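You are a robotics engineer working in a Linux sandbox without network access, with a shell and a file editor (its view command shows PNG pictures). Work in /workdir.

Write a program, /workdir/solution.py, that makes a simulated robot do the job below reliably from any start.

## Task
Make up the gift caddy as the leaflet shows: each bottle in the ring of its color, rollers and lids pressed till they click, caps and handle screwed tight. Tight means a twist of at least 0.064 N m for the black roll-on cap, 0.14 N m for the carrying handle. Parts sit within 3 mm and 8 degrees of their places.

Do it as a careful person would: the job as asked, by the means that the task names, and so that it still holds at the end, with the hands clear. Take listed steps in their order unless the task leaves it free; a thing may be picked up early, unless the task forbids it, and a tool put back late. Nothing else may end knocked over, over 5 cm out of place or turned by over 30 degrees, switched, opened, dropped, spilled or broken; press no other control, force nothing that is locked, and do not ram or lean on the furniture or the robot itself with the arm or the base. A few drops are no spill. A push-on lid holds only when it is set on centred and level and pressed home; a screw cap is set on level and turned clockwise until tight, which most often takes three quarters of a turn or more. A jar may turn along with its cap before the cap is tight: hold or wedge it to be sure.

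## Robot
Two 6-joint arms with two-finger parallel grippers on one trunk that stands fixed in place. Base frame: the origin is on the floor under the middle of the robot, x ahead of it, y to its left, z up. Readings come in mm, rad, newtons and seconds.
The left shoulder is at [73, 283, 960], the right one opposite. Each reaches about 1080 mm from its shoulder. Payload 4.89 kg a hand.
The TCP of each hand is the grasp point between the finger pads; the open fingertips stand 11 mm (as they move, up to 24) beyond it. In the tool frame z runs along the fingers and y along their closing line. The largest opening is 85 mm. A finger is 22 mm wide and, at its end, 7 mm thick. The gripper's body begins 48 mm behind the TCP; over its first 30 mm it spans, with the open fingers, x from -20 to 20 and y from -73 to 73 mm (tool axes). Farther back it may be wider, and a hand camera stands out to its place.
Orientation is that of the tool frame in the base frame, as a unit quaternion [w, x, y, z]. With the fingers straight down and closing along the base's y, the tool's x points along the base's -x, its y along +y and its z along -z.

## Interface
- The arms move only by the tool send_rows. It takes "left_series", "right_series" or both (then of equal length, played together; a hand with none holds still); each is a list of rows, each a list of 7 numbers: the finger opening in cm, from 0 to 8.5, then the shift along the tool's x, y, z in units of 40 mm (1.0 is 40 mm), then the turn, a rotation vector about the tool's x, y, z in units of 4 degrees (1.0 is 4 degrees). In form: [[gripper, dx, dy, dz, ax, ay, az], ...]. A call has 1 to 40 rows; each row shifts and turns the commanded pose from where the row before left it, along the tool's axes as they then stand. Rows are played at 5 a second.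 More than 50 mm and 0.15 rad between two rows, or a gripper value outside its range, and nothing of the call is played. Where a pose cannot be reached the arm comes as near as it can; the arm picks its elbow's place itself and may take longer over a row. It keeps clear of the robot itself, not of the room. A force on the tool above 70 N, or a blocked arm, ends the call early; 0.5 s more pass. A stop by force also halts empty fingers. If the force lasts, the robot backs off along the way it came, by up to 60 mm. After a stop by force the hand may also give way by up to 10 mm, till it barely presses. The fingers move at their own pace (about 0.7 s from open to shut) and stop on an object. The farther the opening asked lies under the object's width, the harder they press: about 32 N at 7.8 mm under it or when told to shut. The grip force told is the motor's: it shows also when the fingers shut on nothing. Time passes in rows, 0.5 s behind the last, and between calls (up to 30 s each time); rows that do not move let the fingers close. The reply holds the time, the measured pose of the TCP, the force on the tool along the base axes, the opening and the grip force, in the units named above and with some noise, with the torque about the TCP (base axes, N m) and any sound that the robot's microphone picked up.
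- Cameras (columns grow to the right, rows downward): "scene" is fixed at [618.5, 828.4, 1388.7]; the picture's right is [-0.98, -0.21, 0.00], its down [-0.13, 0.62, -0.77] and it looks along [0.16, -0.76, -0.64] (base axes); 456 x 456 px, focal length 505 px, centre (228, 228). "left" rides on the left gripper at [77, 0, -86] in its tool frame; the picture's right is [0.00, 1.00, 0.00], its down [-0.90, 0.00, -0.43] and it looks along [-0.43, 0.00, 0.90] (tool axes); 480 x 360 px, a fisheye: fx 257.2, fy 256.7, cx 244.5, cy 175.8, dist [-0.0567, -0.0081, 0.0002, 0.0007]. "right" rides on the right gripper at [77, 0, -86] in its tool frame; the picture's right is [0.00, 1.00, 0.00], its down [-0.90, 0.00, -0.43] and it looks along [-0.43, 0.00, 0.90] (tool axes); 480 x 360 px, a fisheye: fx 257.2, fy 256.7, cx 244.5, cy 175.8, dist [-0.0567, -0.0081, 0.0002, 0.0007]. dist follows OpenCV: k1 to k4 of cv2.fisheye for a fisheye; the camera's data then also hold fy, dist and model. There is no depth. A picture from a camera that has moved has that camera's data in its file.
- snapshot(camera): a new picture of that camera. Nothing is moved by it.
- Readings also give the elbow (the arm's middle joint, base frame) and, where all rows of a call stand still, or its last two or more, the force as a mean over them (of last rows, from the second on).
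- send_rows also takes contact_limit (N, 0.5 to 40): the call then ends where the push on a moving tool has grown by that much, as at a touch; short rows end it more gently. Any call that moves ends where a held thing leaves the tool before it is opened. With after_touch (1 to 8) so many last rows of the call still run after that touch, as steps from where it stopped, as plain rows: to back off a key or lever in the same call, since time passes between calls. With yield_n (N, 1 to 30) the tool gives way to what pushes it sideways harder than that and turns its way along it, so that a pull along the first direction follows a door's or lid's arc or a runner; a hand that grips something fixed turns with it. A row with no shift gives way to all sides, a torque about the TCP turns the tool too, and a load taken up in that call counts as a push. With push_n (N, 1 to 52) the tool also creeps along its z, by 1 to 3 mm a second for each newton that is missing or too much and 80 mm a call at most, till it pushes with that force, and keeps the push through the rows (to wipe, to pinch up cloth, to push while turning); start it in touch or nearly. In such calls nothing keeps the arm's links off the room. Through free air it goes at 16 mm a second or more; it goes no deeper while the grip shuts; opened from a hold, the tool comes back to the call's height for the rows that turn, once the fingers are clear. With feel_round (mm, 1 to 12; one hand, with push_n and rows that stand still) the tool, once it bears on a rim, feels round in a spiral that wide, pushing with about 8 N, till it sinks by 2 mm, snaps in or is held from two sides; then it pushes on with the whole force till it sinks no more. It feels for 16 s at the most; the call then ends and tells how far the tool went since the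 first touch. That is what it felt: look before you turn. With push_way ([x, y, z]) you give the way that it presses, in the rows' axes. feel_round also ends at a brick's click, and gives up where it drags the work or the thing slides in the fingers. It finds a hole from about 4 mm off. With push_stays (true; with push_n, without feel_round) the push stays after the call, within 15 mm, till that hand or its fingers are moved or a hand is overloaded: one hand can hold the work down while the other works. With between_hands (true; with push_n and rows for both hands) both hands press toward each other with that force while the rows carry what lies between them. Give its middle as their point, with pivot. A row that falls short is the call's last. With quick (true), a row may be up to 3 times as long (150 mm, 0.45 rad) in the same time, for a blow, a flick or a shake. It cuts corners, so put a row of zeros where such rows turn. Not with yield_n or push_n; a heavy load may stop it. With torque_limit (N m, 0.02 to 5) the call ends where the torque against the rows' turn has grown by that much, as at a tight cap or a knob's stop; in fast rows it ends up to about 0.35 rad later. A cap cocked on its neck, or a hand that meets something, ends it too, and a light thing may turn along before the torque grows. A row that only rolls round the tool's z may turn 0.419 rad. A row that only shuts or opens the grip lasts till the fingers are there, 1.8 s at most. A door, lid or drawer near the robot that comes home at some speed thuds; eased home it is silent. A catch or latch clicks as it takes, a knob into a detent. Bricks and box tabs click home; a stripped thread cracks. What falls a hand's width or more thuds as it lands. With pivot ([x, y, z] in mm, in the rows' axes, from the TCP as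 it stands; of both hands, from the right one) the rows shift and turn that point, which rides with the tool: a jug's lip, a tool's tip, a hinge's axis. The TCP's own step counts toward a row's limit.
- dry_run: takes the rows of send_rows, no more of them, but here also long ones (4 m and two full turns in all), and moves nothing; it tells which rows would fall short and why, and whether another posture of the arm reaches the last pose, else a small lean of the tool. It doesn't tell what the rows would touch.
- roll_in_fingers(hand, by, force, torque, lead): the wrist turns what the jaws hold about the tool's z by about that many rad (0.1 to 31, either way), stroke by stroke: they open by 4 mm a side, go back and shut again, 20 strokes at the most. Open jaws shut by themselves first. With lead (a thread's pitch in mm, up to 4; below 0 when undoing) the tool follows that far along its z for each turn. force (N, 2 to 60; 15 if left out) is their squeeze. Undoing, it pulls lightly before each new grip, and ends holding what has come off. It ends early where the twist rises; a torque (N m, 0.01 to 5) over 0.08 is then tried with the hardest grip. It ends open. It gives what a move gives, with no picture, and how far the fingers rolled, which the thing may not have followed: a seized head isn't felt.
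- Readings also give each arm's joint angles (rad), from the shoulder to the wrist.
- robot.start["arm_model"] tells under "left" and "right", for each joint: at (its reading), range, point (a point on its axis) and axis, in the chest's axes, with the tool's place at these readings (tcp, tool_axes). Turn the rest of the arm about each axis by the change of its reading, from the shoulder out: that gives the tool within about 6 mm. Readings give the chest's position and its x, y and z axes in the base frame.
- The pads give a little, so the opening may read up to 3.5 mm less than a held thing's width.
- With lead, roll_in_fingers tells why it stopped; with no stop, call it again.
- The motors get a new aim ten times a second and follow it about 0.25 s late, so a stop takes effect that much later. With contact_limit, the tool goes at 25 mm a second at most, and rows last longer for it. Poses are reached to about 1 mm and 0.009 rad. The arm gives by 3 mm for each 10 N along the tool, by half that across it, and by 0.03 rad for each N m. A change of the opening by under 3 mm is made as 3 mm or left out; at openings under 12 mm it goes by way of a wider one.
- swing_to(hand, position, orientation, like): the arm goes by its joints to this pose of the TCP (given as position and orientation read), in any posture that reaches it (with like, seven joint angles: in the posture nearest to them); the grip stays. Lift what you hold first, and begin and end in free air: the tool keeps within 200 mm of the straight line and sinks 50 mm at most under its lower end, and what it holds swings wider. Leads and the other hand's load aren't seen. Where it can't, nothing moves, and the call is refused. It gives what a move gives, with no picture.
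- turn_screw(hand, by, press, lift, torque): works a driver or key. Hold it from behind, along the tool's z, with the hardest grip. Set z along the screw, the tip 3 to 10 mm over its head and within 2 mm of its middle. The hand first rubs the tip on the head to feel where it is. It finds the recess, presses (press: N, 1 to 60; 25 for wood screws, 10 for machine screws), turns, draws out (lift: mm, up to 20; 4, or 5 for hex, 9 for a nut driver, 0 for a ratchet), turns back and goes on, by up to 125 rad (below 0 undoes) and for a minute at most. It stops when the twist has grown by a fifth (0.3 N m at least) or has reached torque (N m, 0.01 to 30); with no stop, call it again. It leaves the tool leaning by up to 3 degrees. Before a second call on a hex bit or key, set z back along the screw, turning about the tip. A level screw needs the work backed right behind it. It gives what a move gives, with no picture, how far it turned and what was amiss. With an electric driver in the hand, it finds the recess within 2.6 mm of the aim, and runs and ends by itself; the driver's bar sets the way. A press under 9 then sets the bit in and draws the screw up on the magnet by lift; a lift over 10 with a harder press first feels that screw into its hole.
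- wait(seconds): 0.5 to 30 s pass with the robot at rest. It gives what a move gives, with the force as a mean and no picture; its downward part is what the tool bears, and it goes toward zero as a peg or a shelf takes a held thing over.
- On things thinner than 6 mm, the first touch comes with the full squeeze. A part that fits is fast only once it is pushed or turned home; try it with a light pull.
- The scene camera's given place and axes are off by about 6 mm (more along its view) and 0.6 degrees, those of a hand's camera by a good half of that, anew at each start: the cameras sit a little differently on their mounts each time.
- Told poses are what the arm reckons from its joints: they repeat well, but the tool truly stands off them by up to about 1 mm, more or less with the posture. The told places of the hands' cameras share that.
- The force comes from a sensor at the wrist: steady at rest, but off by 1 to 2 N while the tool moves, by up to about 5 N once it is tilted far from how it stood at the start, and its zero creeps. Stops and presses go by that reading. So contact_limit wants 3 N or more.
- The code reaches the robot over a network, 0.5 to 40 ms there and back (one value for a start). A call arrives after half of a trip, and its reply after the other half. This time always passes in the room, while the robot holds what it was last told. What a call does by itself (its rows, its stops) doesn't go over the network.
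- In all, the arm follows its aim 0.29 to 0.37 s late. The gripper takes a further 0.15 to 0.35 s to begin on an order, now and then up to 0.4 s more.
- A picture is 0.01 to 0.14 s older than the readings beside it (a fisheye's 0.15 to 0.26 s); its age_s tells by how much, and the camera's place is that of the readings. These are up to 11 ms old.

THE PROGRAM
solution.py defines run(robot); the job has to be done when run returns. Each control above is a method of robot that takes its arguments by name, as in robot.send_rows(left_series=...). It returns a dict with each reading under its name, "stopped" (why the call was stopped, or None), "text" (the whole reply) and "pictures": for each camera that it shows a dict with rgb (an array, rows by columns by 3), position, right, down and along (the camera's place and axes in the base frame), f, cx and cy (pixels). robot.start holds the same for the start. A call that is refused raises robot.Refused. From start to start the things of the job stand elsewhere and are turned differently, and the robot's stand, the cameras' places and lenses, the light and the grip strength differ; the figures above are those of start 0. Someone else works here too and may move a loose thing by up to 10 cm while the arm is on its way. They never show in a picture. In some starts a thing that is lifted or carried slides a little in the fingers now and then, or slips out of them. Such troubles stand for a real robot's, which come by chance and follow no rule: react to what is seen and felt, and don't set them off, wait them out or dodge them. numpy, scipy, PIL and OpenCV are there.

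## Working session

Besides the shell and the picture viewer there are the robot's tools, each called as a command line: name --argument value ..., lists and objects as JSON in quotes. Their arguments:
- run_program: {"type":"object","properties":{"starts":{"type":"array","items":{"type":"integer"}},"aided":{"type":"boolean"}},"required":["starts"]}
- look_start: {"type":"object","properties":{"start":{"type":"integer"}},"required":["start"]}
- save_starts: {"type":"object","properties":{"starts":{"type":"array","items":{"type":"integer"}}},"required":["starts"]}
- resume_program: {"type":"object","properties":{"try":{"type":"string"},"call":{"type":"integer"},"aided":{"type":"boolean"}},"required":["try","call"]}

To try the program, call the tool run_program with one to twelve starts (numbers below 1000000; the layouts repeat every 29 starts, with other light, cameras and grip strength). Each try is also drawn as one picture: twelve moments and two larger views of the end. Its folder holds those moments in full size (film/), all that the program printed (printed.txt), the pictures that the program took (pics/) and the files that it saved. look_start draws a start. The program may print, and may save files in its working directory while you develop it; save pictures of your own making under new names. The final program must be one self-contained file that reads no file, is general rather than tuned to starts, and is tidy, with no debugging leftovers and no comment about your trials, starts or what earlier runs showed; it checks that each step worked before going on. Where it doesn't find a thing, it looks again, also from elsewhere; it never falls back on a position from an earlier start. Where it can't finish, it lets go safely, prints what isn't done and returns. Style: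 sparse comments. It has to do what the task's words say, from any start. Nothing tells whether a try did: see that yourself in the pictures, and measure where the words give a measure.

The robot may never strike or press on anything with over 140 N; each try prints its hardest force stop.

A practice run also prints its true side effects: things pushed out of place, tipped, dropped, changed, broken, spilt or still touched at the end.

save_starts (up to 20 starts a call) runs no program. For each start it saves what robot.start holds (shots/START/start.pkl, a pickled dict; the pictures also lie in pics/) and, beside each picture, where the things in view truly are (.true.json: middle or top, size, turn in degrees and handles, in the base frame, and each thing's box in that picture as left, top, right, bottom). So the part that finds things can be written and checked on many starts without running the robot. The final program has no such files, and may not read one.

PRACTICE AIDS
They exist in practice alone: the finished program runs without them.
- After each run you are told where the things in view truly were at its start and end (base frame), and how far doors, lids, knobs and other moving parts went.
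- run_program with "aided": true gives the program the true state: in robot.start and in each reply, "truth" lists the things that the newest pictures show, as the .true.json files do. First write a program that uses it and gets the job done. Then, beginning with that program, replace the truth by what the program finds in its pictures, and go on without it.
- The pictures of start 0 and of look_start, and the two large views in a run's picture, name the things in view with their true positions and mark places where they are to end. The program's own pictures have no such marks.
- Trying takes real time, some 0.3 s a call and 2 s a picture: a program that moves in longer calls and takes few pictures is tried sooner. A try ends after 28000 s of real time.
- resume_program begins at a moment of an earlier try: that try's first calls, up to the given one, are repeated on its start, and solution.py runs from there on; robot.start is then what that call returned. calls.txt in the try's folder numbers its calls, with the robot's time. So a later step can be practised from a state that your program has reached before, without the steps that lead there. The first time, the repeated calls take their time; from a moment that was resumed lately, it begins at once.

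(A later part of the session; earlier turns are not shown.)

```bash
cd /workdir; cat src/g_job.py
```

```text
# ---------------------------------------------------------------- moving and looking

SLIM = 20.0
AROUND = np.arange(12) * np.pi / 6


class Cell:
    """The two hands over the table."""

    def __init__(self, robot):
        self.link = Link(robot)
        self.hands = [Hand(self.link, name) for name in HANDS]
        right = self.hands[1].body()
        self.scene = Scene((right[:, 1] - right[:, 3]).min() - TRAVEL_ROOM - 5)

    def other(self, hand):
        return self.hands[hand is self.hands[0]]

    def travel(self, hand, p, R, opening=None, then=(), shove=True):
        """Takes a hand to a pose. The other makes room for the way there, and for the poses that follow."""
        other = self.other(hand)
        for last in (False, True) if shove and not other.busy else (True,):
            if last or gap(hand.body((p, R), *then), other.body()) > TRAVEL_ROOM - 5:
                legs = route(hand.arm, (hand.p, hand.R), (p, R), hand.shape(opening), self.scene.solids(), other.body(),
                             LOADED_CRUISE if hand.load else CRUISE)
                if legs is not None:
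                    hand.opening = hand.opening if opening is None else opening
                    return hand.follow(legs)
            if not last:
                self.park_all(other, hand)
        raise Trouble(f"the {hand.name} hand has no free way")

    def park(self, hand):
        self.travel(hand, np.array([480, SIDE[hand.name] * 330, 1060.0]), downward(), shove=False)

    def park_all(self, hand, blocker):
        """Parks a hand, and before it the other if that is in the way."""
        try:
            self.park(hand)
        except Trouble:
            self.park(blocker)
            self.park(hand)

    def vantage(self, hand, target, wanted, distances, earlier=(), others=None, floor=CRUISE - 15):
        """A free pose for looking at a target from about one of the wanted directions, but not as before."""
        p, R, eye, q = lookouts(hand.arm, target, [*distances, 1.25 * max(distances), 1.6 * max(distances)])
        sight, now = unit(eye - target), hand.arm.joints(hand.p, hand.R)[0]
        cost = 4 * (1 - (sight @ wanted.T).max(1)) + norm(eye - target) / 70 + 0.2 * abs(q - now).max(1)
        for view in earlier:
            cost += 8 * np.maximum(sight @ unit(view.eye - target) - 0.7, 0)
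        solids, best = self.scene.solids(), None
        for batch in np.array_split(np.argsort(cost), len(cost) // 30 + 1):
            if not len(batch) or best and best[0] < cost[batch[0]]:
                break
            balls = carry(hand_balls(SLIM), p[batch], R[batch])
            clear = np.minimum(room(balls, solids, others), room(hand.arm.balls(q[batch]), solids, others))
            line = target + sight[batch, None] * np.arange(32, min(distances) - 10, 8)[:, None]
            hidden = room(np.concatenate([line, np.zeros_like(line[..., :1])], -1), solids, others) < 3
            free = (clear > TRAVEL_ROOM) & ((balls[..., 2] - balls[..., 3]).min(1) > floor)
            costs = np.where(free, cost[batch] + 2 * hidden, np.inf)
            if costs.min() < (best[0] if best else np.inf):
                best = costs.min(), batch[costs.argmin()]
        if not best:
            raise Trouble(f"the {hand.name} hand has no place to look from")
        return p[best[1]], R[best[1]]

    def look_at(self, hand, target, wanted, distances, earlier=(), others=None, floor=CRUISE - 15):
        other = self.other(hand)
        if others is None and (other.busy or other.load):
            others = other.body()
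        self.travel(hand, *self.vantage(hand, target, wanted, distances, earlier, others, floor), SLIM, shove=others is None)
        return hand.look()

    def sweep(self, turned=0.0):
        """Looks over the whole table, each hand over its own half."""
        for hand in self.hands:
            side = SIDE[hand.name]
            for x, y, bearing in ((700, 420, -150), (830, 440, -100), (950, 350, 180), (930, 150, 150),
                                  (820, 240, 100), (700, 180, 160)):
                try:
                    yield self.look_at(hand, np.array([x, side * y, TABLE + 15]),
                                       sights(62, side * rad(bearing) + turned), (230, 270, 320))
                except Trouble:
                    continue

    def circle(self, hand, count, distances=(220, 260, 310), elevation=58):
        """Views of the caddy from several sides."""
        views = []
        for _ in range(count):
            with suppress(Trouble):
                views.append(self.look_at(hand, self.scene.caddy.at([0, 0, 35]), sights(elevation, *AROUND), distances, views))
        if not views:
            raise Trouble("the caddy cannot be looked at")
        return views

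    def survey(self, turned=0.0):
        """Finds everything on the table, and how the cameras truly sit."""
        scene, pictures = self.scene, self.link.robot.start["pictures"]
        views = list(self.sweep(turned))
        scene.find_caddy(views)
        close = [view for hand in self.hands[::-1] for view in self.circle(hand, 3)]
        scene.find_caddy(close)
        priors = {scene.caddy: ON_TABLE, **{hand.mount: MOUNT for hand in self.hands}}
        pairs = [(scene.caddy, view) for view in close + facing(scene.caddy.p, views)]
        for hand in self.hands:
            view = View(pictures[hand.name], hand.mount)
            for pad in hand.first_pads:
                priors[pad] = FIXED
                pairs.append((pad, view))
        adjust(priors, pairs, (12, 9, 7, 5, 3, 2, 2))
        if agreement(scene.caddy, close) < 0.6:
            raise Trouble("the cameras do not agree on the caddy")
        scene.survey(views + close)

    def search(self, found, *turns):
        """Sweeps the table from one side after another till something is found, and returns that."""
        views, looks = [], itertools.chain(*map(self.sweep, turns))
        while not found() and (more := list(itertools.islice(looks, 6))):
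            views += more
            self.scene.track_caddy(facing(self.scene.caddy.p, views) or views)
            self.scene.refresh(views)
        return found()

    def regain_caddy(self):
        hand = min(self.hands, key=lambda hand: bool(hand.load))
        views = self.circle(hand, 3, (280, 330, 380))
        self.scene.find_caddy(views)
        self.scene.refresh(views)

    def withdraw(self, hand):
        """Gets a hand out from among the things, up or back, whichever has more room."""
        hand.sync()
        if hand.load and not hand.holds():
            hand.load = None
        if hand.p[2] > CRUISE + 90:
            return
        solids, balls = self.scene.solids(), hand.shape()
        ends = [hand.p + way * HOVER * far for far in (1, 0.5) for way in (UP, -hand.R[:, 2], unit(UP - hand.R[:, 2]))]
        ends = [end for end in ends if hand.arm.joints(end, hand.R)[1] > -0.03]
        if ends:
            hand.move(max(ends, key=lambda end: room(carry(balls, end, hand.R), solids, self.other(hand).body())),
                      step=5, rest=1, contact_limit=25)
            hand.sync()


# ---------------------------------------------------------------- the job

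# The pitch, how far the hand bears down and aside, the twist (N m) taken as tight, and the least and most turn till then.
Thread = namedtuple("Thread", "pitch bearing wedge tight least most")
THREADS = {"cap": Thread(3.0, 1.2, 0, 0.15, 7.5, 20), "handle": Thread(1.25, 2.5, 0, 0.21, 22, 50)}
WEDGED_CAP = Thread(3.0, 6.5, 5.5, 0.09, 12, 24)
PRESSED = ("roller", "lid")
# Where to feel for a seat, along the pads and across them. Across them a load's place is better known.
PROBES = sorted(((0.9 * (i + j % 2 / 2), 0.8 * j) for i in range(-5, 6) for j in range(-2, 3)),
                key=lambda offset: np.hypot(offset[0], 1.6 * offset[1]))
FIRM = 0.2, 0.002
STEPS = 14


def title(site):
    return " ".join(filter(None, (site.colour, site.kind)))


def held_slack(R, shift, tilt):
    """How firmly the pose of a part is known that can slide and swing between the pads."""
    axes = block_diag(R, R)
    return axes @ np.diag(np.array([shift, 0.05, shift, 0.002, tilt, 0.002]) ** -2.0) @ axes.T


class Job(Cell):
    def __init__(self, robot):
        super().__init__(robot)
        self.done, self.clicked, self.turned, self.steps, self.unfound = set(), set(), {}, Counter(), 0
        # The close views taken since the last good pick. A new try looks from other sides.
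        self.spent = []

    def suits(self, part, site):
        return part.kind == site.kind and (part.kind != "bottle" or part.colour == site.colour)

    def seat_station(self, hand, site, solids, choice=None):
        seat = SEATS[site.kind]
        return Station(hand.arm, self.scene.seat(site, seat.release), solids, choice, rise=seat.mouth - seat.release + 25)

    def direct(self, part, site, solids, limit):
        """The best hand and plan for taking a part straight to its site."""
        best = None
        for hand in self.hands:
            here = Station(hand.arm, part, solids)
            if here.least.min() < limit and (plan := best_plan(here, self.seat_station(hand, site, solids), limit=limit)):
                best, limit = (plan, hand, part), plan.cost
        return best

    def layovers(self, hand, part, site):
        """Poses in which to put a part down, with the cost of taking it on to its site from there."""
        solids, found = self.scene.solids(part), []
        for spot in self.scene.spots(part, SIDE[hand.name]):
            for pose in resting_poses(part, spot):
                if room(skin(pose) + [0, 0, 5, 0], solids) > 2.5:
                    onward = site and self.direct(pose, site, solids, 7)
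                    found.append(((onward[0].cost if onward else 9) + 0.7 * (pose.axis[2] < 0.5), pose))
        return sorted(found, key=lambda option: option[0])

    def indirect(self, part, site):
        """The best hand and plan for taking a part to a place from which it can go on."""
        solids, best, limit = self.scene.solids(part), None, 24.0
        for hand in sorted(self.hands, key=lambda hand: -SIDE[hand.name] * part.p[1]):
            here = Station(hand.arm, part, solids)
            if best or not (alone := best_plan(here)):
                continue
            for onward, pose in self.layovers(hand, part, site):
                if onward + alone.cost + 0.5 < limit and (
                        plan := best_plan(here, Station(hand.arm, pose, solids), limit=limit - onward)):
                    best, limit = (plan, hand, part), plan.cost + onward
        return best

    def choose(self, parts, site):
        """The plan, hand and part with which to go on. A part in the way is moved first."""
        best, limit = None, 5.6
        for part in parts if site else ():
            if option := self.direct(part, site, self.scene.solids(part), limit):
                best, limit = option, option[0].cost
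        for part in parts:
            best = best or self.indirect(part, site)
        for part in parts if site else ():
            for other in sorted(self.scene.loose, key=lambda other: norm(other.middle - part.middle))[1:4]:
                solids = self.scene.solids(part, other)
                if not best and any(best_plan(Station(hand.arm, part, solids)) for hand in self.hands):
                    best = self.indirect(other, None)
        if not best:
            raise Trouble(f"no grasp reaches the {parts[0].kind}")
        return best

    def find(self, site):
        """The loose parts that suit a site. Whatever has gone missing is looked for first, as it may be in the way."""
        scene = self.scene
        self.search(lambda: scene.missing() <= self.unfound, np.pi / 2, 0)
        self.unfound = scene.missing()
        parts = self.search(lambda: [part for part in scene.loose if self.suits(part, site)], np.pi, -np.pi / 2, 0.7)
        if not parts:
            self.steps[site] += STEPS // 3
            raise Trouble(f"no {title(site)} was found")
        return parts

    def fetch(self, site):
        """Looks closely at a part for the site and picks it up."""
        scene = self.scene
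        _, hand, part = self.choose(self.find(site), site)
        onward, bearing, views = site if self.suits(part, site) else None, azimuth(part.axis), []
        wanted = sights(50, *bearing + (AROUND if abs(part.axis[2]) > 0.9 else np.array([0.6, -0.6, 2.54, -2.54])))
        while len(views) < 4 and not plain(part, views):
            views.append(self.look_at(hand, part.middle, wanted, (165, 190, 230), self.spent))
            self.spent.append(views[-1])
        scene.boards = [fit(board, views, slack((1, 1, 1e-3), 1e-5, 0.01), (6, 4, 3))
                        if norm(board.p - part.p) < 220 else board for board in scene.boards]
        for _ in range(3):
            kind, middle = part.kind, part.middle
            part = scene.examine(part, views)
            scene.refresh(views, middle)
            if not part:
                raise Trouble(f"the {kind} is not where it was")
            if onward and not self.suits(part, site):
                raise Trouble("the bottle has another colour")
            (_, grasp, (stance, *_)), hand, part = self.choose([part], onward)
            self.travel(hand, stance.p - stance.R[:, 2] * STANDOFF, stance.R, stance.opening,
                        [(stance.p, stance.R), (stance.p + UP * HOVER, stance.R)])
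            views.append(hand.look())
            seen = rested(fit(part.moved(part.p, part.R), views), views)
            good, count = support(seen, views[-1])
            if good < 0.3 * count - 3 and presence(seen, views[-1:]) < 0.4:
                del scene.loose[part]
                raise Trouble(f"the {kind} is not where it was")
            if norm(seen.middle - part.middle) + norm(seen.axis - part.axis) * 12 < 3.5:
                del scene.loose[part]
                scene.loose[seen] = 1.0
                swing = turn(np.cross(part.axis, seen.axis))
                return self.pick(hand, seen, seen.middle + swing @ (stance.p - part.middle), swing @ stance.R, grasp.width)
        raise Trouble(f"the pose of the {part.kind} stays unclear")

    def pick(self, hand, part, p, R, width):
        """Takes a part. Unless that works, the pose stays on the arm's list of snags, which plans avoid."""
        opening = hand.opening
        hand.arm.snags.append((p, R))
        hand.settle(p - R[:, 2] * 32, R)
        if hand.move(p, R, step=4, rest=1, contact_limit=5):
            if norm(hand.p - p) > 3:
                raise Trouble(f"the fingers met something on the way to the {part.kind}")
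            hand.move(hand.p + UP * 0.8)
        hand.grip(width - SQUEEZE)
        if not hand.holds():
            hand.grip(opening)
            raise Trouble(f"the fingers missed the {part.kind}")
        hand.take(part)
        hand.misses, hand.arm.snags, self.spent = 0, [], []
        del self.scene.loose[part]
< truncated lines 295-361 >
...lack(hand.R, *FIRM), scene.caddy: slack((2, 2, 0.1), 1e-4, 0.02), views[1].mount: slack(0.4, 0.001)}
        if host.kind:
            below = scene.seat(host)
            priors[below] = slack((0.3, 0.3, 0.05), 1e-3)
        adjust(priors, [(thing, view) for thing in priors if thing.kind != "mount" for view in views], (5, 4, 3, 2, 2))
        if agreement(part, views) > 0.5:
            hand.take(part)
        if host.kind and agreement(below, views) > 0.5:
            offset = scene.caddy.local(below.p)[:2] - site.at
            scene.seated[host][:2] = site.at + offset / max(1, norm(offset) / 0.7)
        return scene.seat(host if host.kind else site).p * [1, 1, 0]

    def probe(self, hand, p, R, seat):
        """Lowers the load from 2 mm over its seat. If it meets a rim, it comes back up."""
        hand.move(p, R, rest=2)
        free, floor = hand.push(), p - UP * (seat.mouth + 2)
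        if not hand.move(p - UP * 4.5, R, step=1.5, rest=3, contact_limit=22) and hand.push() < free + 2.5:
            hand.move(floor + UP * seat.release, R, step=2, rest=2, contact_limit=7)
            if hand.measured()[0][2] < floor[2] + seat.inside:
                return True
        hand.move(p, R, step=5)
        return False

    def insert(self, hand, site, stance):
        """Sets the load into its seat while the other hand watches, and lets go."""
        scene, seat, watcher = self.scene, SEATS[site.kind], self.other(hand)

        def over(height):
            return self.aim(hand, target + UP * (scene.caddy.p[2] + height), UP, stance.R)

        target = scene.seat(site).p * [1, 1, 0]
        way = [over(seat.mouth + 25), over(seat.release), (stance.p - stance.R[:, 2] * STANDOFF, stance.R)]
        bearing = azimuth(stance.p + stance.R @ CAMERA_AT - target)
        look = (scene.seat(site, seat.mouth).p, sights(30, *bearing + rad([70, -70, 115, -115])), (160, 190, 230))
        self.travel(hand, *way[0], then=way[1:])
        self.look_at(watcher, *look, others=hand.body(*way), floor=TABLE + 45)
        for height in (seat.mouth + 5, seat.mouth + 2):
            target = self.gauge(hand, site, [hand.look(), watcher.look()])
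            p, R = over(height)
            if norm(p - hand.p) > 45 or hand.arm.joints(p, R)[1] < 0:
                raise Trouble(f"the {site.kind} has shifted in the fingers")
            if norm((p - hand.p)[:2]) > 3:
                hand.settle(p + UP * (hand.p - p)[2], R)
            hand.settle(p, R)
        hand.misses += 1
        clicks, sides = self.link.clicks, heading(azimuth(R[:, 1]) + rad([90, 0]))
        if not any(self.probe(hand, p + aside @ sides, R, seat) for aside in PROBES[:17 * hand.misses]):
            raise Trouble(f"the {site.kind} does not find its seat")
        scene.seated[site] = np.r_[scene.caddy.local(target)[:2], min(seat.release - 0.5, seat.home + 6)]
        self.turned[site] = 0.0
        self.let_go(hand, stance.opening)
        if self.link.clicks > clicks:
            self.clicked.add(site)
        self.confirm(site, [hand.look(), watcher.look()], seat.release - 1)

    def confirm(self, site, views, height, play=3.5):
        """Makes sure that a part sits on its site with its foot at about some height, and returns the height seen."""
        scene, views = self.scene, list(views)
        for last in (False, True):
            if not scene.track_caddy(views) and last:
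                raise CaddyMoved
            due = scene.seat(site, height)
            seen = fit(scene.seat(site, height), views, slack((1, 1, 2), 0.03), (8, 6, 4, 3, 2))
            off = seen.middle - due.middle
            if merit(seen, views) > (0.3 if last else 0.6) and max(norm(off[:2]), off[2], 20 * norm(seen.axis[:2])) < play:
                return height + off[2]
            for hand in self.hands * (not last):
                with suppress(Trouble):
                    views.append(self.look_at(hand, due.middle, sights(40, *AROUND), (170, 200, 240), views))
        del scene.seated[site]
        self.done.discard(site)
        self.clicked.discard(site)
        scene.refresh(views, due.middle, 200)
        raise Trouble(f"the {title(site)} does not sit in its place")

    def bring(self, site):
        hand = next((hand for hand in self.hands if hand.load), None) or self.fetch(site)
        if not self.suits(hand.load, site):
            return self.put_down(hand, None)
        stance = self.seat_station(hand, site, self.scene.solids(), [grasp_of(hand.load, hand.width)]).stance(0)
        if stance and hand.misses < 2:
            self.insert(hand, site, stance)
        else:
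            self.put_down(hand, site)

    def press(self, site):
        """Presses a part home with the shut fingertips, step by step, till it clicks."""
        part, solids = self.scene.seat(site, SEATS[site.kind].home), self.scene.solids(site)
        plans = [(plan.cost + 0.002 * norm(hand.p - part.p), plan.stances[0], hand) for hand in self.hands
                 if (plan := best_plan(Station(hand.arm, part, solids, presses(site.kind))))]
        if not plans:
            raise Trouble(f"no hand can press the {site.kind}")
        _, (_, p, R, _), hand = min(plans, key=lambda option: option[0])
        self.travel(hand, p + UP * 30, R, 0, [(p, R)])
        hand.settle(p + UP * 16, R)
        free, clicks, force = hand.push(), self.link.clicks, 0
        if hand.move(p + UP * 4.5, R, step=2.5, rest=3, contact_limit=5) or hand.push() > free + 3:
            self.withdraw(hand)
            self.confirm(site, [hand.look()], SEATS[site.kind].home)
            raise Trouble(f"the {site.kind} stands too high")
        while force < (20 if site in self.clicked else 48):
            hand.move(hand.p - UP * (3 if force < 35 else 1.5), rest=3)
            force = hand.push() - free
            if self.link.clicks > clicks:
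                self.clicked.add(site)
            if hand.measured()[0][2] < p[2] - 4:
                break
        low = hand.measured()[0][2] - p[2]
        hand.move(p + UP * 30, R, step=10, rest=2)
        hand.sync()
        if abs(low) > 3 or site not in self.clicked:
            self.confirm(site, [hand.look()], SEATS[site.kind].home)
            raise Trouble(f"the {site.kind} has not clicked")
        self.scene.seated[site][2] = SEATS[site.kind].home
        self.done.add(site)

    def screw_plan(self, site):
        """The hand and strokes for screwing, and for a cap the stance in which the other hand holds the bottle."""
        scene, best, limit = self.scene, None, np.inf
        bottle = site._replace(kind="bottle")
        for hand in self.hands:
            holder = self.other(hand)
            stances = holds(holder.arm, scene.seat(bottle), scene.solids(bottle)) if site.kind == "cap" else []
            bodies = itertools.chain([None], (holder.body((hold.p, hold.R), opening=hold.opening) for hold in stances))
            plans = strokes(hand.arm, scene.seat(site), scene.solids(site), bodies)
            for count, (hold, plan) in enumerate(zip([None, *stances], plans)):
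                if (cost := plan.cost + (hold.cost if hold else 12 * (site.kind == "cap"))) < limit:
                    best, limit = (hand, plan, hold), cost
                if limit < 2 + count / 15 or not (hold or plan.grasp):
                    break
        if not best:
            raise Trouble(f"no hand can turn the {site.kind}")
        return best

    def approach(self, hand, p, R, opening, way):
        """Brings the open fingers round something in the caddy, allowing for what their own camera sees."""
        local = self.scene.caddy.local(p)
        self.travel(hand, p - way, R, opening, [(p, R)])
        if not self.scene.track_caddy([hand.look()]):
            raise CaddyMoved
        p = self.scene.caddy.at(local)
        hand.settle(p - way * 0.8, R)
        if hand.move(p, R, step=4, rest=2, contact_limit=5):
            raise Trouble("the fingers met something in the caddy")

    def stroke(self, hand, site, plan, thread, stop):
        """Grips, turns till the stroke ends or the torque has risen by the stop, and lets go.

        Returns the turn, the twist that went with letting go, and the sensor's drift that stayed.
        """
        foot, angle, zero = self.scene.seat(site).p, plan.first, hand.wrench()
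        inward = unit((self.scene.caddy.p - foot) * [1, 1, 0])
        hand.grip(plan.grasp.width - SQUEEZE)
        if not hand.holds():
            raise Trouble(f"the fingers missed the {site.kind}")
        while angle > plan.last + 0.01:
            early = self.turned[site] + plan.first - angle < thread.least
            angles = np.maximum(angle - np.arange(1, 7 if early else 2) * np.pi / 24, plan.last)
            sinks = thread.bearing + (plan.first - angles) * thread.pitch / (2 * np.pi)
            hand.play([spun(plan.grasp, foot + thread.wedge * inward - UP * sink, at) for at, sink in zip(angles, sinks)])
            angle = angles[-1]
            if hand.twist(foot, zero) > stop:
                break
        hand.play([(hand.p, hand.R)])
        loaded = hand.wrench()
        hand.grip(plan.grasp.width + STROKE_PLAY)
        return plan.first - angle, -hand.twist(foot, loaded), hand.twist(foot, zero)

    def tighten(self, hand, site, plan, thread):
        """Strokes on till the part is tight, and tells whether it got so."""
        seated, drift = self.scene.seated[site], 0
        while self.turned[site] < thread.most:
            swept, twist, drift = self.stroke(hand, site, plan, thread, thread.tight + 0.04 + max(drift, 0))
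            self.turned[site] += swept
            if twist > thread.tight and (self.turned[site] > thread.least or not thread.wedge):
                return True
            seated[2] = max(seated[2] - swept * thread.pitch / (2 * np.pi), SEATS[site.kind].home)
            way = [spun(plan.grasp, self.scene.seat(site).p, angle)
                   for angle in np.linspace(plan.first - swept, plan.first, 2 + int(swept / 0.3))]
            hand.play(way, quick=True)
            hand.sync()
            hand.settle(*way[-1])
        self.turned[site] = thread.most / 2
        return False

    def screw(self, site):
        """Screws a part down till it is tight. A bottle is held by the other hand, or else wedged in its ring."""
        scene = self.scene
        hand, plan, hold = self.screw_plan(site)
        holder, opening = self.other(hand), plan.grasp.width + STROKE_PLAY
        way = [spun(plan.grasp, scene.seat(site).p, angle) for angle in np.linspace(plan.first, plan.last, 12)]
        try:
            if hold:
                self.approach(holder, hold.p, hold.R, hold.opening, hold.R[:, 2] * STANDOFF)
                holder.busy = True
                holder.grip(hold.opening - STROKE_PLAY - SQUEEZE)
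                if not holder.holds():
                    raise Trouble("the fingers missed the bottle")
            elif gap(hand.body(*way), holder.body()) < TRAVEL_ROOM:
                self.park_all(holder, hand)
            self.approach(hand, *spun(plan.grasp, scene.seat(site).p, plan.first), opening, -UP * HOVER)
            tight = self.tighten(hand, site, plan, WEDGED_CAP if site.kind == "cap" and not hold else THREADS[site.kind])
        finally:
            for each, width in ((hand, opening), (holder, hold and hold.opening)):
                if width and each.holds():
                    each.grip(width)
            holder.busy = False
        hand.move(hand.p + UP * HOVER, step=10, rest=2)
        hand.sync()
        if hold:
            self.let_go(holder, hold.opening)
        else:
            self.look_at(holder, scene.seat(site).middle, sights(30, *AROUND), (190, 230), others=hand.body())
        views = [hand.look(), holder.look()]
        height = self.confirm(site, views, SEATS[site.kind].home + 2, 5)
        if not tight or height > SEATS[site.kind].home + 1.8:
            raise Trouble(f"the {site.kind} is not screwed home")
        scene.seated[site][2] = SEATS[site.kind].home
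        self.done.add(site)

    def advance(self, site):
        if site not in self.scene.seated:
            self.bring(site)
        elif site.kind in PRESSED:
            self.press(site)
        elif site.kind in THREADS:
            self.screw(site)
        else:
            self.done.add(site)

    def recover(self, trouble):
        print(f"{trouble}; trying again")
        for hand in self.hands:
            with suppress(Trouble):
                self.withdraw(hand)
        if isinstance(trouble, CaddyMoved):
            with suppress(Trouble):
                self.regain_caddy()

    def next_site(self, kind):
        """Of the open sites of a kind, one that is begun, or else the one that has been tried least."""
        sites = [site for i, site in enumerate(SITES) if site.kind == kind and site not in self.done
                 and self.steps[site] < STEPS and all(other in self.done for other in SITES[:i] if other.at == site.at)]
        begun = [site for site in sites if site in self.scene.seated
                 or any(hand.load and self.suits(hand.load, site) for hand in self.hands)]
        return min(begun or sites, key=lambda site: self.steps[site] // 3, default=None)

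    def attempt(self, step, *arguments):
        try:
            step(*arguments)
            return True
        except (Trouble, np.linalg.LinAlgError) as trouble:
            self.recover(trouble)
            return False

    def audit(self):
        """Looks at the finished parts once more. What no longer sits in its place is open again."""
        views = [view for hand in self.hands for view in self.circle(hand, 2, (230, 270, 310), 40)]
        if not self.scene.track_caddy(views):
            raise CaddyMoved
        for site in SITES:
            if site in self.done and site.kind in ("cap", "lid", "dipper", "handle"):
                self.attempt(self.confirm, site, views, SEATS[site.kind].home, 8)

    def assemble(self):
        for kind in PARTS:
            while site := self.next_site(kind):
                self.steps[site] += 1
                self.attempt(self.advance, site)

    def work(self):
        if any(self.attempt(self.survey, turned) for turned in (0, 0.7, 1.4)):
            self.assemble()
            any(self.attempt(self.audit) for _ in range(2))
            self.assemble()

    def finish(self):
        """Puts down what is still held, takes the hands clear and tells what is not done."""
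        for hand in self.hands:
            with suppress(Trouble):
                if hand.load:
                    self.put_down(hand, None)
        for hand in self.hands:
            with suppress(Trouble):
                self.park_all(hand, self.other(hand))
        missing = [title(site) for site in SITES if site not in self.done]
        print("Not done: " + ", ".join(missing) if missing else "The caddy is made up.")


def run(robot):
    job = Job(robot)
    try:
        job.work()
    finally:
        job.finish()
```

```bash
cd /workdir/dev; export OPENBLAS_NUM_THREADS=1; sleep 240; tail -n 3 t7.log; ps aux | grep "train.py" | head -3; cat evpick.py | head -60
```

```text
8969 0.70 74 183 104 139 83 301 229 70 35 166 57 168 76 69 98 87 71 102 125
10772 0.80 68 167 94 121 76 288 218 65 33 159 53 150 71 65 92 80 65 93 113
12695 0.90 62 160 82 109 64 256 182 60 29 152 48 141 64 59 85 72 62 83 105
agent    15361  0.0  0.0   4324  2660 ?        S    22:24   0:00 grep train.py
# re-runs examine on the looks before each pick
import sys
from replay import *
tl=lambda a:np.degrees(np.arccos(np.clip(a[2],-1,1)))
kind=sys.argv[1]; rows=[]
for run in sorted(os.listdir('/workdir/runs')):
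    if not any(a in run for a in sys.argv[2:]) or not os.path.exists(f'/workdir/runs/{run}/log.pkl'): continue
    L=load(run); looks(run,L); recent=[]
    for e in L:
        if e['event']=='advance': recent=[]; part=None
        if e['event']=='look' and e['tag']=='fetch': recent.append(e)
        if len(recent)==2 and e is recent[-1]:
            c=e['position']+e['along']*190; m=e['model']
            def off(a): return sum(norm(np.cross(thing(a).middle-x['position'],unit(x['along']*np.cos(.105)-x['down']*np.sin(.105)))) for x in recent)
            part=thing(min(m['loose'],key=off))
            if part.kind!=kind: continue
            j=job_at(e); V=[view_of(x) for x in recent]; part=min(j.scene.loose,key=lambda t:norm(t.middle-part.middle)); mid=part.middle
            T=[x for x in e['truth'] if x['name'].endswith(kind) and norm(x['centre']-mid)<25]; x=T and min(T,key=lambda x:norm(x['centre']-mid))
            new=j.scene.examine(part,V)
            if not new or not x:
                print(run[9:],'%.0f'%e['t'],'found' if new else 'none','truth',x and (x['centre'],x['tilt']),mid.round()); continue
            d=new.middle-x['centre']; dy=(np.degrees(azimuth(new.axis))-x['yaw'])%180-90; rows.append([*d,tl(new.axis)-x['tilt'],dy if abs(x['tilt']-90)<3 else 0,agreement(new,V)])
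            if norm(d)>2 or abs(rows[-1][3])>5 or abs(rows[-1][4])>12: print(run[9:],'%.0f'%e['t'],np.round(rows[-1],1),x['centre'],x['tilt'])
print(len(rows),np.mean(rows,0).round(2),np.percentile(np.abs(rows),[10,50,90],axis=0).round(2))
```

```bash
cd /workdir/dev; export OPENBLAS_NUM_THREADS=1; while pgrep -f "train.py net7" >/dev/null; do sleep 5; done; tail -n 2 t7.log; (for k in bottle roller cap; do echo == $k; NET=net6.pkl python evpick.py $k 034 2>&1 | tail -n 8; done > /tmp/e6.txt &  for k in bottle roller cap; do echo == $k; NET=net7.pkl python evpick.py $k 034 2>&1 | tail -n 8; done > /tmp/e7.txt; wait); cat /tmp/e6.txt; echo ------; cat /tmp/e7.txt
```

```text
12695 0.90 62 160 82 109 64 256 182 60 29 152 48 141 64 59 85 72 62 83 105
14479 57 147 76 106 63 229 170 57 27 147 46 131 61 55 80 72 59 81 98
== bottle
61 [ 0.28  0.11 -0.02  0.03 -0.12  0.7 ] [[0.05 0.1  0.   0.   0.   0.62]
 [0.34 0.27 0.   0.   0.   0.71]
 [1.07 0.72 0.   0.   0.59 0.76]]
== roller
142 551 [-0.4 -0.1  0.   0.  88.4  0.8] [775.0, 403.0, 748.0] 90
144 515 [  1.6   0.    0.    0.  -89.7   0.8] [819.0, 471.0, 748.0] 90
146 647 [-0.4 -0.9 -0.   0.  89.6  0.8] [911.0, 372.0, 748.0] 90
147 344 [ 0.3  1.3 -0.   0.  89.2  0.8] [838.0, 421.0, 748.0] 90
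147 568 [ -0.3   0.3  -0.   -0.  -89.5   0.8] [775.0, 410.0, 748.0] 90
60 [0.12 0.13 0.04 0.12 3.36 0.84] [[ 0.13  0.06  0.    0.    0.18  0.8 ]
 [ 0.4   0.3   0.    0.    1.13  0.84]
 [ 1.15  0.96  0.    0.   14.32  0.88]]
== cap
143 1120 found truth [] [833. 191. 765.]
144 716 found truth [] [826. 215. 765.]
145 770 found truth [] [836. 228. 766.]
147 1136 found truth [] [839. 130. 753.]
148 719 found truth [] [808. 241. 765.]
37 [ 0.03  0.17  0.46  0.03 -0.15  0.87] [[0.13 0.06 0.5  0.   0.   0.8 ]
 [0.48 0.3  0.5  0.   0.   0.89]
 [0.92 1.   0.5  0.   0.   0.93]]
------
== bottle
61 [ 0.26  0.17 -0.02  0.03 -0.1   0.71] [[0.07 0.06 0.   0.   0.   0.63]
 [0.35 0.26 0.   0.   0.   0.72]
 [0.97 0.65 0.   0.   0.51 0.76]]
== roller
142 551 [-0.4 -0.1  0.   0.  88.4  0.8] [775.0, 403.0, 748.0] 90
144 515 [  1.6   0.    0.    0.  -89.7   0.8] [819.0, 471.0, 748.0] 90
146 647 [-0.4 -0.9 -0.   0.  89.6  0.8] [911.0, 372.0, 748.0] 90
147 344 [ 0.3  1.3 -0.   0.  89.2  0.8] [838.0, 421.0, 748.0] 90
147 568 [ -0.3   0.3  -0.   -0.  -89.5   0.8] [775.0, 410.0, 748.0] 90
60 [0.12 0.13 0.04 0.12 3.36 0.85] [[ 0.13  0.06  0.    0.    0.18  0.81]
 [ 0.4   0.3   0.    0.    1.13  0.85]
 [ 1.15  0.96  0.    0.   14.32  0.88]]
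== cap
143 1120 found truth [] [833. 191. 765.]
144 716 found truth [] [826. 215. 765.]
145 770 found truth [] [836. 228. 766.]
147 1136 found truth [] [839. 130. 753.]
148 719 found truth [] [808. 241. 765.]
37 [ 0.03  0.2   0.46  0.03 -0.14  0.87] [[0.15 0.07 0.5  0.   0.   0.79]
 [0.46 0.29 0.5  0.   0.   0.9 ]
 [0.94 0.95 0.5  0.   0.   0.93]]
```

```bash
cd /workdir/dev; head -30 evx.py; echo ----; head -30 evc.py; echo ---; head -30 evg.py; ls
```

```text
# exposure of the fetched part in the first two looks of each fetch
import sys
from replay import *
R={}
for run in sorted(os.listdir('/workdir/runs')):
    if not any(a in run for a in sys.argv[1:]) or not os.path.exists(f'/workdir/runs/{run}/log.pkl'): continue
    L=load(run); looks(run,L); recent=[]
    for e in L:
        if e['event']=='advance': recent=[]
        if e['event']=='look' and e['tag']=='fetch': recent.append(e)
        if len(recent)==2 and e is recent[-1]:
            def off(a): return sum(norm(np.cross(thing(a).middle-x['position'],unit(x['along']*np.cos(.105)-x['down']*np.sin(.105)))) for x in recent)
            part=thing(min(e['model']['loose'],key=off)); V=[view_of(x) for x in recent]; x=[exposure(part,v) for v in V]; R.setdefault(part.kind,[]).append(min(x))
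            if not plain(part,V) and not(run.endswith('138') and e['t']>640 and part.kind=='roller'): print(run[9:],'%.0f'%e['t'],part.kind,np.round(x,2),round(pointing(part,V),1),flush=True)
for k,r in R.items(): print(k,len(r),np.percentile(r,[5,20,50]).round(2))
----
# confirm statistics: every site, judged in the views taken after an insertion or a screwing, against the truth
import sys
from replay import *
rows=[]
for run in sorted(os.listdir('/workdir/runs')):
    if not any(a in run for a in sys.argv[1:]) or not os.path.exists(f'/workdir/runs/{run}/log.pkl'): continue
    L=load(run); looks(run,L); site=None; armed=False; recent=[]
    for e in L:
        if e['event']=='advance': site=Site(*e['site']); armed=False; recent=[]
        if e['event']=='let_go': armed=True; recent=[]
        if e['event']=='look' and armed and e['tag'] in('insert','screw'):
            recent.append(e)
            if len(recent)==2:
                armed=False; j=job_at(e); V=[view_of(x) for x in recent]; s=j.scene; s.track_caddy(V); T=recent[0]['truth']+recent[1]['truth']
                nxt={'bottle':'roller','roller':'cap','pot':'lid'}.get(site.kind)
                cases=[(site,SEATS[site.kind].release-1 if e['tag']=='insert' else SEATS[site.kind].home+2,1)]+([(site._replace(kind=nxt),SEATS[nxt].release-1,0)] if nxt else [])
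                cases+=[(o,SEATS[o.kind].home,0) for o in SITES if o.kind==site.kind and o not in s.seated][:1]
                for st,h,own in cases:
                    due=s.seat(st,h); seen=fit(s.seat(st,h),V,slack((1,1,2),.03),(8,6,4,3,2)); off=seen.middle-due.middle
                    tt=[t for t in T if t['name'].endswith(st.kind) and norm(t['centre']-due.middle)<7 and t['tilt']<10]
                    rows.append((run[9:],round(e['t']),st.kind,own,bool(tt),agreement(seen,V),presence(seen,V),norm(off[:2]),off[2],np.degrees(np.arccos(min(1,seen.axis[2])))))
pickle.dump(rows,open('evc.pkl','wb'))
for k in PARTS:
    for own in (1,0):
        R=[r for r in rows if r[2]==k and r[3]==own]
        if R:
            A=np.array([r[5:] for r in R]); A=np.c_[A[:,0]+A[:,1]/2,A]; print(k,own,len(R),'merit agree pres xy z tilt',*[np.percentile(A[:,i],[0,10,50,90,100]).round(2).tolist() for i in range(6)])
for r in rows:
    if r[3] and (not r[4] or r[5]+r[6]/2<.7): print(*[round(x,2) if isinstance(x,float) else x for x in r])
---
# caches the views of each first insertion try; then scores gauge against the truth
import sys,lib,copy
from replay import *
from slips import carries
from label import pose_of
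def cases(runs):
    out=[]
    for run in runs:
        L=load(run); looks(run,L); cur=None
        for i,e in enumerate(L):
            if e['event']=='pick': cur=dict(run=run,hand=e['hand'],nom=None,steps=[],t=e['t'],final=None); out.append(cur)
            if e['event']=='look' and cur and cur['nom'] is None and e['model']['loads'][cur['hand']]: cur['nom']=thing(e['model']['loads'][cur['hand']])
            if e['event']=='gauge' and len(cur['steps'])<2:
                two=[x for x in L[:i] if x['event']=='look'][-2:]; cur['site']=Site(*e['site']); cur['steps'].append(two)
            if e['event']=='let_go' and cur and cur['steps'] and cur['final'] is None: cur['final']=next((x['truth'] for x in L[i:] if x['event']=='look'),None)
    return [c for c in out if len(c['steps'])==2]
def true_of(truth,kind,c,far=30):
    T=[t for t in truth or () if t['name'].endswith(kind) and norm(t['centre']-c)<far]; return min(T,key=lambda t:norm(t['centre']-c)) if T else None
def score(c):
    j=job_at(c['steps'][0][0]); h=j.hands[c['hand']=='right']; h.load=c['nom']; site=c['site']; R=pose_of(c['steps'][0][0]['state'],c['hand'])[1]
    for two,V in zip(c['steps'],c['views']):
        j.link.readings.update(two[1]['state']); h.sync(); V=[copy.copy(v) for v in V]
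        try: target=j.gauge(h,site,V)
        except Trouble: return None
    part=h.carried(); truth=two[0]['truth']+two[1]['truth']; t=true_of(truth,site.kind,part.middle); host=SEATS[site.kind].host
    base=true_of(truth,host,j.scene.seat(site._replace(kind=host)).middle,8) if host else true_of(c['final'],site.kind,j.scene.seat(site).middle,8)
    moved=norm(h.load.middle-c['nom'].middle); swung=np.degrees(np.arccos(np.clip(h.load.axis@c['nom'].axis,-1,1)))
    tl=np.degrees(np.arccos(np.clip(part.axis[2],-1,1)))
    if not t or not base: return [np.nan]*4+[moved,swung,agreement(part,V[:1]),agreement(part,V[1:])]
    e=(part.middle-t['centre'])-np.r_[(target-base['centre'])[:2],0]; y=unit(R[:,1]*[1,1,0])
badr.py
boot.py
bundle.py
cal0.pkl
cal0.py
cap4.py
captest.py
chain.sh
closest.py
collect2.py
data.py
drop.out
drop.py
e0.log
e1.log
e1.py
edit.py
ev.py
evalnet.py
evc.pkl
evc.py
evg.py
evh.py
evpick.py
evr.py
evw.py
evw1.log
evw2.log
evx.py
f0.log
f1.log
fake.out
fake.py
fit2.py
fitall.py
fits
fits_a
fits_b
fix1.py
fix2.py
fix3.py
fl.py
fl_a.pkl
fl_b.pkl
flips.py
flips2.py
foot.py
harness.py
label.py
lib.py
lyb.py
lyb2.py
m2.log
m3.log
m4.log
meanview.py
mk0.py
mk1.py
mk2.py
mk31.log
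mk31b.log
mk32.log
mk33a.log
mk33b.log
mkr.py
mkr31.log
mkw.py
mkw32.log
moved.py
net0.pkl
net1.pkl
net2.pkl
net3.pkl
net3w.pkl
net4.pkl
net5.pkl
net5a.pkl
net6.pkl
net7.pkl
ng.py
padfit.py
pk.py
plantest.py
probes.py
r1.pkl
r2.pkl
r3.pkl
refine.py
replay.py
resid.py
resume.py
review.py
rollerkeys.pkl
rollers.py
showds.py
shw.py
shw2.py
shww.py
sl.py
slips.py
sol_032.py
src_030
src_031
src_032
src_034
summ.py
t1.log
t2.log
t3.log
t4.log
t5.log
t6.log
t7.log
tips.py
topview.py
tpd.py
tr.py
tr3.log
train.py
trainr.py
trainw.py
w0.pkl
w1a.log
w1a.pkl
w1b.log
w1b.pkl
w2a.pkl
w2b.pkl
w3.log
w3.pkl
widen.py
```

```bash
cd /workdir/dev; cat replay.py | head -60; echo ----; cat ../src/f_scene.py
```

```text
from lib import *
import pickle,json,glob,os
from PIL import Image
START=pickle.load(open(sorted(glob.glob('/workdir/shots/*/start.pkl'))[0],'rb'))
def load(run):
    L=pickle.load(open(f'/workdir/runs/{run}/log.pkl','rb')); return L
def thing(a): return a and Thing(*a[:4])
class FakeRobot:
    class Refused(Exception): pass
    def __init__(s,state): s.start=dict(START); s.start.update(state)
def job_at(e):
    j=Job(FakeRobot(e['state'])); m=e['model']; s=j.scene
    s.caddy=thing(m['caddy']); s.boards=[*map(thing,m['boards'])]; s.leaflet=thing(m['leaflet']); s.loose={thing(a):1. for a in m['loose']}
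    s.seated={Site(*k):v.copy() for k,v in m['seated'].items()}; s.bounds=m['bounds']; j.done={Site(*k) for k in m['done']}
    s.bare=m.get('bare')
    for h in j.hands: h.load=thing(m['loads'][h.name]); h.mount.p,h.mount.R=m['mounts'][h.name]
    return j
def looks(run,L=None):
    L=L or load(run); E=[e for e in L if e['event']=='look']
    fs=sorted((f for f in glob.glob(f'/workdir/runs/{run}/pics/*.png') if not os.path.basename(f).startswith('000_')),key=lambda f:int(os.path.basename(f).split('_')[0]))
    if len(fs)!=len(E): print('pictures',len(fs),'looks',len(E))
    for e,f in zip(E,fs): assert e['hand'] in os.path.basename(f); e['file']=f
    E=E[:len(fs)]
    return E
def rgb_of(e): return np.array(Image.open(e['file']).convert('RGB'))
def view_of(e,m=None,seg=True):
    m=m or e['model']; return View(dict(e,rgb=rgb_of(e)) if seg else e,Thing('mount',*m['mounts'][e['hand']]),True if seg else None)
----
# ---------------------------------------------------------------- what is known of the table

Site = namedtuple("Site", "kind at colour")
# Heights of a part's foot over the table: where it meets its seat, is surely in it, is let go, and ends.
Seat = namedtuple("Seat", "mouth inside release home host")
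HOLE = Seat(24.8, 18, 9.8, 9, None)
SEATS = {
    "bottle": HOLE, "roller": Seat(83, 81.5, 78.5, 75.3, "bottle"), "cap": Seat(97, 79.6, 76.6, 71.5, "bottle"),
    "pot": HOLE, "lid": Seat(44, 40.5, 37.5, 35.2, "pot"), "dipper": HOLE, "handle": Seat(24.8, 21.2, 18.2, 11.5, None),
}
SITES = ([Site(kind, at, colour) for kind in PARTS[:3] for at, colour in zip(RINGS, COLOURS)]
         + [Site(kind, at, None) for kind in ("pot", "lid") for at in WELLS]
         + [Site("dipper", DIPPER_HOLE, None), Site("handle", INSERT, None)])
COUNT = {kind: sum(site.kind == kind for site in SITES) for kind in PARTS}

CELL = 10
GRID = np.stack(np.meshgrid(np.arange(450.0, 1250, CELL), np.arange(-850.0, 850, CELL), TABLE, indexing="ij"), -1)[:, :, 0]
REACH = (600, 1050), (-600, 600)
TRUNK = box((-500, -200, 0), (230, 200, 1100))


def top_view(views, *channels):
    """For each cell of the table's plane, the share of the views that show one of the channels there."""
    total = weight = 0
    for view in views:
        cover, *shares = view.read(GRID, "cover", *channels)
        near = (cover < 0.5) / norm(GRID - view.eye) ** 4
        total, weight = total + near * sum(shares), weight + near
    return total / (weight + 1e-13)


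def witnessed(part, views):
    return sum(good > 0.5 * count > 3 for good, count in (support(part, view) for view in views))


def plain(part, views):
    """Whether two views show most of a part, and there is no doubt which way it points."""
    return sum(exposure(part, view) > 0.55 for view in views) > 1 and abs(pointing(part, views)) > 6


def rested(part, views):
    """The part the right way round, and set level if it plainly stands or lies flat on the table or on a board."""
    steep = LENGTH[part.kind] > 50 and abs(part.axis[2]) > 0.7
    if (part.axis[2] if steep else pointing(part, views)) < 0:
        part = fit(flipped(part), views)
    tilt, doubt = np.arcsin(np.clip(part.axis[2], -1, 1)), rad({"roller": 15, "pot": 4, "lid": 4}.get(part.kind, 7))
    if abs(tilt) > np.pi / 2 - doubt:
        axis, height = UP * np.sign(tilt), LENGTH[part.kind] / 2
    elif abs(tilt) < doubt and part.kind not in ("dipper", "handle"):
        axis, height = unit(part.axis * [1, 1, 0]), RADIUS[part.kind]
    else:
        return part
    for level in (TABLE, TABLE + BOARD_SIZE[2]):
        if abs(part.middle[2] - height - level) < 3:
            middle = np.r_[part.middle[:2], level + height]
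            part = part.moved(middle - axis * LENGTH[part.kind] / 2, upright(axis))
            return fit(part, views, slack((5, 5, 1e-3), 1e-4, 1), (3, 2, 2))
    return part


class Scene:
    def __init__(self, wall):
        self.caddy, self.boards, self.leaflet, self.bare = None, [], None, None
        self.loose, self.seated = {}, {}
        # Till the table has been seen, the hands stay high, near, and no farther right than they began.
        self.bounds = np.hstack([TRUNK, box((560, -1500, 0), (1500, 1500, TABLE + 155)),
                                 box((950, -1500, 0), (1500, 1500, 1100)), box((-500, -1500, 0), (1500, wall, 2500))])

    def seat(self, site, height=None):
        """The part as it sits on a site, or as it would with its foot at some height."""
        local = self.seated.get(site, np.r_[site.at, SEATS[site.kind].home])
        hidden = {"roller": SEATS["roller"].mouth, "cap": 0, "lid": 0}.get(site.kind, CADDY_SIZE[2])
        foot = self.caddy.at(local if height is None else [*local[:2], height])
        return Thing(site.kind, foot, np.eye(3), site.colour, self.caddy.p[2] + hidden)

    def solids(self, *without):
        things = [self.caddy, self.leaflet, *self.boards, *self.loose]
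        things += [self.seat(site) for site in self.seated if site not in without]
        return np.hstack([self.bounds] + [solids_of(thing) for thing in things if thing and thing not in without])

    def missing(self):
        """How many parts are known neither on the table nor in the caddy."""
        return (Counter(COUNT) - Counter(thing.kind for thing in [*self.loose, *self.seated])).total()

    def find_caddy(self, views):
        caddy = find_flat("caddy", views, REACH)
        if agreement(caddy, facing(caddy.p, views) or views) < 0.12:
            raise Trouble("the caddy was not seen")
        self.caddy = caddy

    def track_caddy(self, views):
        """Follows the caddy's small moves, and tells whether it is still about there."""
        caddy = fit(self.caddy.moved(self.caddy.p, self.caddy.R), views, slack((5, 5, 0.1), 1e-4, 0.05), (14, 9, 6, 4, 3, 2))
        if agreement(caddy, views) > 0.4:
            self.caddy = caddy
        return self.caddy is caddy

    def survey(self, views):
        """Finds the table, the wall along its right edge, the leaflet, the boards and the parts."""
        top = top_view(views, "table", "board")
        x, y = GRID[:, 0, 0], GRID[0, :, 1]
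        front = x[(top[:, abs(y) < 500].mean(1) > 0.5).argmax()] - CELL
        beside = y[top[(x > front + CELL) & (x < front + 250)].mean(0) < 0.4]
        right, left = beside[beside < -400].max(initial=y[0]) + CELL, beside[beside > 400].min(initial=y[-1])
        table = (x[:, None] > front) & (y >= right) & (y < left)
        self.bare = table & ((top > 0.5) | (top_view(views, "caddy", "stand") > 0.3))
        self.bounds = np.hstack([TRUNK, box((front, -1500, 0), (1500, 1500, TABLE)),
                                 box((-500, -1500, 0), (1500, right + 5, 2500)),
                                 box((-500, -1500, 0), (front + 30, right + 35, 2500))])
        self.leaflet = find_leaflet(table & (top_view(views, "leaflet") > 0.6), views)
        self.boards = find_boards(GRID[table & (top_view(views, "board") > 0.5)], views)
        self.refresh(views)

    def refresh(self, views, centre=None, radius=130):
        """Brings the loose parts up to date, everywhere or round a point."""
        def near(point):
            return centre is None or norm((point - centre)[:2]) < radius

        for part in list(self.loose):
            seen = facing(part.middle, views)
            if near(part.middle) and len(seen) > 1:
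                again = fit(part.moved(part.p, part.R), seen, slack(1, 0.05), (5, 3, 2))
                good, count = np.sum([support(again, view) for view in seen], 0)
                if good < 0.35 * count - 3 and presence(again, seen) < 0.15:
                    del self.loose[part]
        for kind in PARTS:
            known = [part for part in [*self.loose, *map(self.seat, self.seated)] if part.kind == kind]
            for part in find_parts(kind, views, known, near):
                self.enter(part, facing(part.middle, views, 8))

    def enter(self, part, views):
        """Enters a loose part, unless better ones leave no room for it."""
        part = rested(part, views)
        if part.kind == "bottle":
            part.colour = COLOURS[colour_votes(part.at(SHAPES["bottle"][1].inner), views).argmax()]
        self.loose[part] = merit(part, views)
        kept = {}
        for other in sorted(self.loose, key=self.loose.get, reverse=True):
            rivals = [thing for thing in [*kept, *map(self.seat, self.seated)] if clash(other, thing)]
            if not rivals and (self.loose[other] > 0.9 or sum(thing.kind == other.kind for thing in [*kept, *self.seated])
                               < COUNT[other.kind]):
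                kept[other] = self.loose[other]
        self.loose = kept
        return part

    def examine(self, part, views):
        """The part's pose from close views, or None if it is gone."""
        self.loose.pop(part, None)
        tries = [fit(part.moved(part.p, part.R), views), fit(flipped(part), views),
                 part_near(part.kind, [part.middle], views)]
        best = max(tries, key=lambda thing: merit(thing, views) + 0.03 * (thing is tries[0]))
        if witnessed(best, views) < 2 or norm(best.middle - part.middle) > 25:
            return None
        best = self.enter(best, views)
        return best if best in self.loose else None

    def spots(self, part, side):
        """A few free, level places for a part, well apart from each other and rather on one side."""
        solids, size, options = self.solids(part), LENGTH[part.kind] / 2 + 40, []
        cells = GRID.reshape(-1, 3)
        bare = self.bare.ravel() | (cdist(cells[:, :2], [part.middle[:2]])[:, 0] < LENGTH[part.kind] / 2)
        inland = cv2.distanceTransform(bare.reshape(self.bare.shape).astype(np.uint8), cv2.DIST_L2, 5).ravel() * CELL
        on_board = np.max([(BOARD_SIZE - abs(board.local(cells)))[:, :2].min(1) for board in self.boards] or [0 * inland], 0)
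        for level, space in ((TABLE, inland - 5), (TABLE + BOARD_SIZE[2], np.minimum(inland, 1.6 * on_board))):
            places = np.column_stack([cells[:, :2], np.tile([level + 6, 0], (len(cells), 1))])[:, None]
            above = solids[solids["p"][:, 2] + solids["extent"][:, 2] > level + 3]
            space = np.minimum(space, room(places, above, most=size))
            options += [(space[i] - 0.06 * norm(cells[i, :2] - [740, side * 230]), np.r_[cells[i, :2], level])
                        for i in np.flatnonzero(space > size - 22)]
        chosen = []
        for _, spot in sorted(options, key=lambda option: -option[0]):
            if len(chosen) < 4 and all(norm(spot - other) > 70 for other in chosen):
                chosen.append(spot)
        return chosen


def clash(thing, other):
    if thing.kind == other.kind:
        return overlap(thing, other)
    return any(room(np.r_[a.middle, 0][None], solids_of(b)) <= 0 for a, b in ((thing, other), (other, thing)))


def find_leaflet(mask, views):
    labels = cv2.connectedComponents(mask.astype(np.uint8))[1]
    cells = GRID[mask & (labels == np.bincount(labels[mask], minlength=1).argmax())]
    if len(cells) < 150:
        return None
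    foot = cells[cells[:, 0] < np.percentile(cells[:, 0], 2) + 60]
    tries = [fit(Thing("leaflet", [foot[:, 0].min() + 10, foot[:, 1].mean() + aside, TABLE], np.eye(3)), views,
                 slack((50, 50, 0.01), 1e-4, 0.3), (30, 25, 20, 14, 10, 6, 4)) for aside in (-60, 0, 60)]
    return max(tries, key=lambda thing: agreement(thing, views))


def find_boards(cells, views):
    boards = []
    while len(boards) < len(STANDS) and len(cells) > 150:
        crowd = cdist(cells, cells) < BOARD_SIZE[0] * 1.3
        group = cells[crowd[crowd.sum(1).argmax()]]
        centre, _, degrees = cv2.minAreaRect(group[:, :2].astype(np.float32))
        near = facing(np.r_[centre, TABLE], views, 10) or views
        tries = [fit(Thing(kind, [*centre, TABLE], turn(UP * rad(degrees + 90 * quarter))), near,
                     slack((50, 50, 0.01), 1e-4, 1), (14, 10, 6, 4, 3, 2)) for kind in STANDS for quarter in range(4)]
        boards.append(max(tries, key=lambda thing: merit(thing, near)))
        cells = cells[(abs(boards[-1].local(cells)) - BOARD_SIZE)[:, :2].max(1) > 25]
    return boards
```

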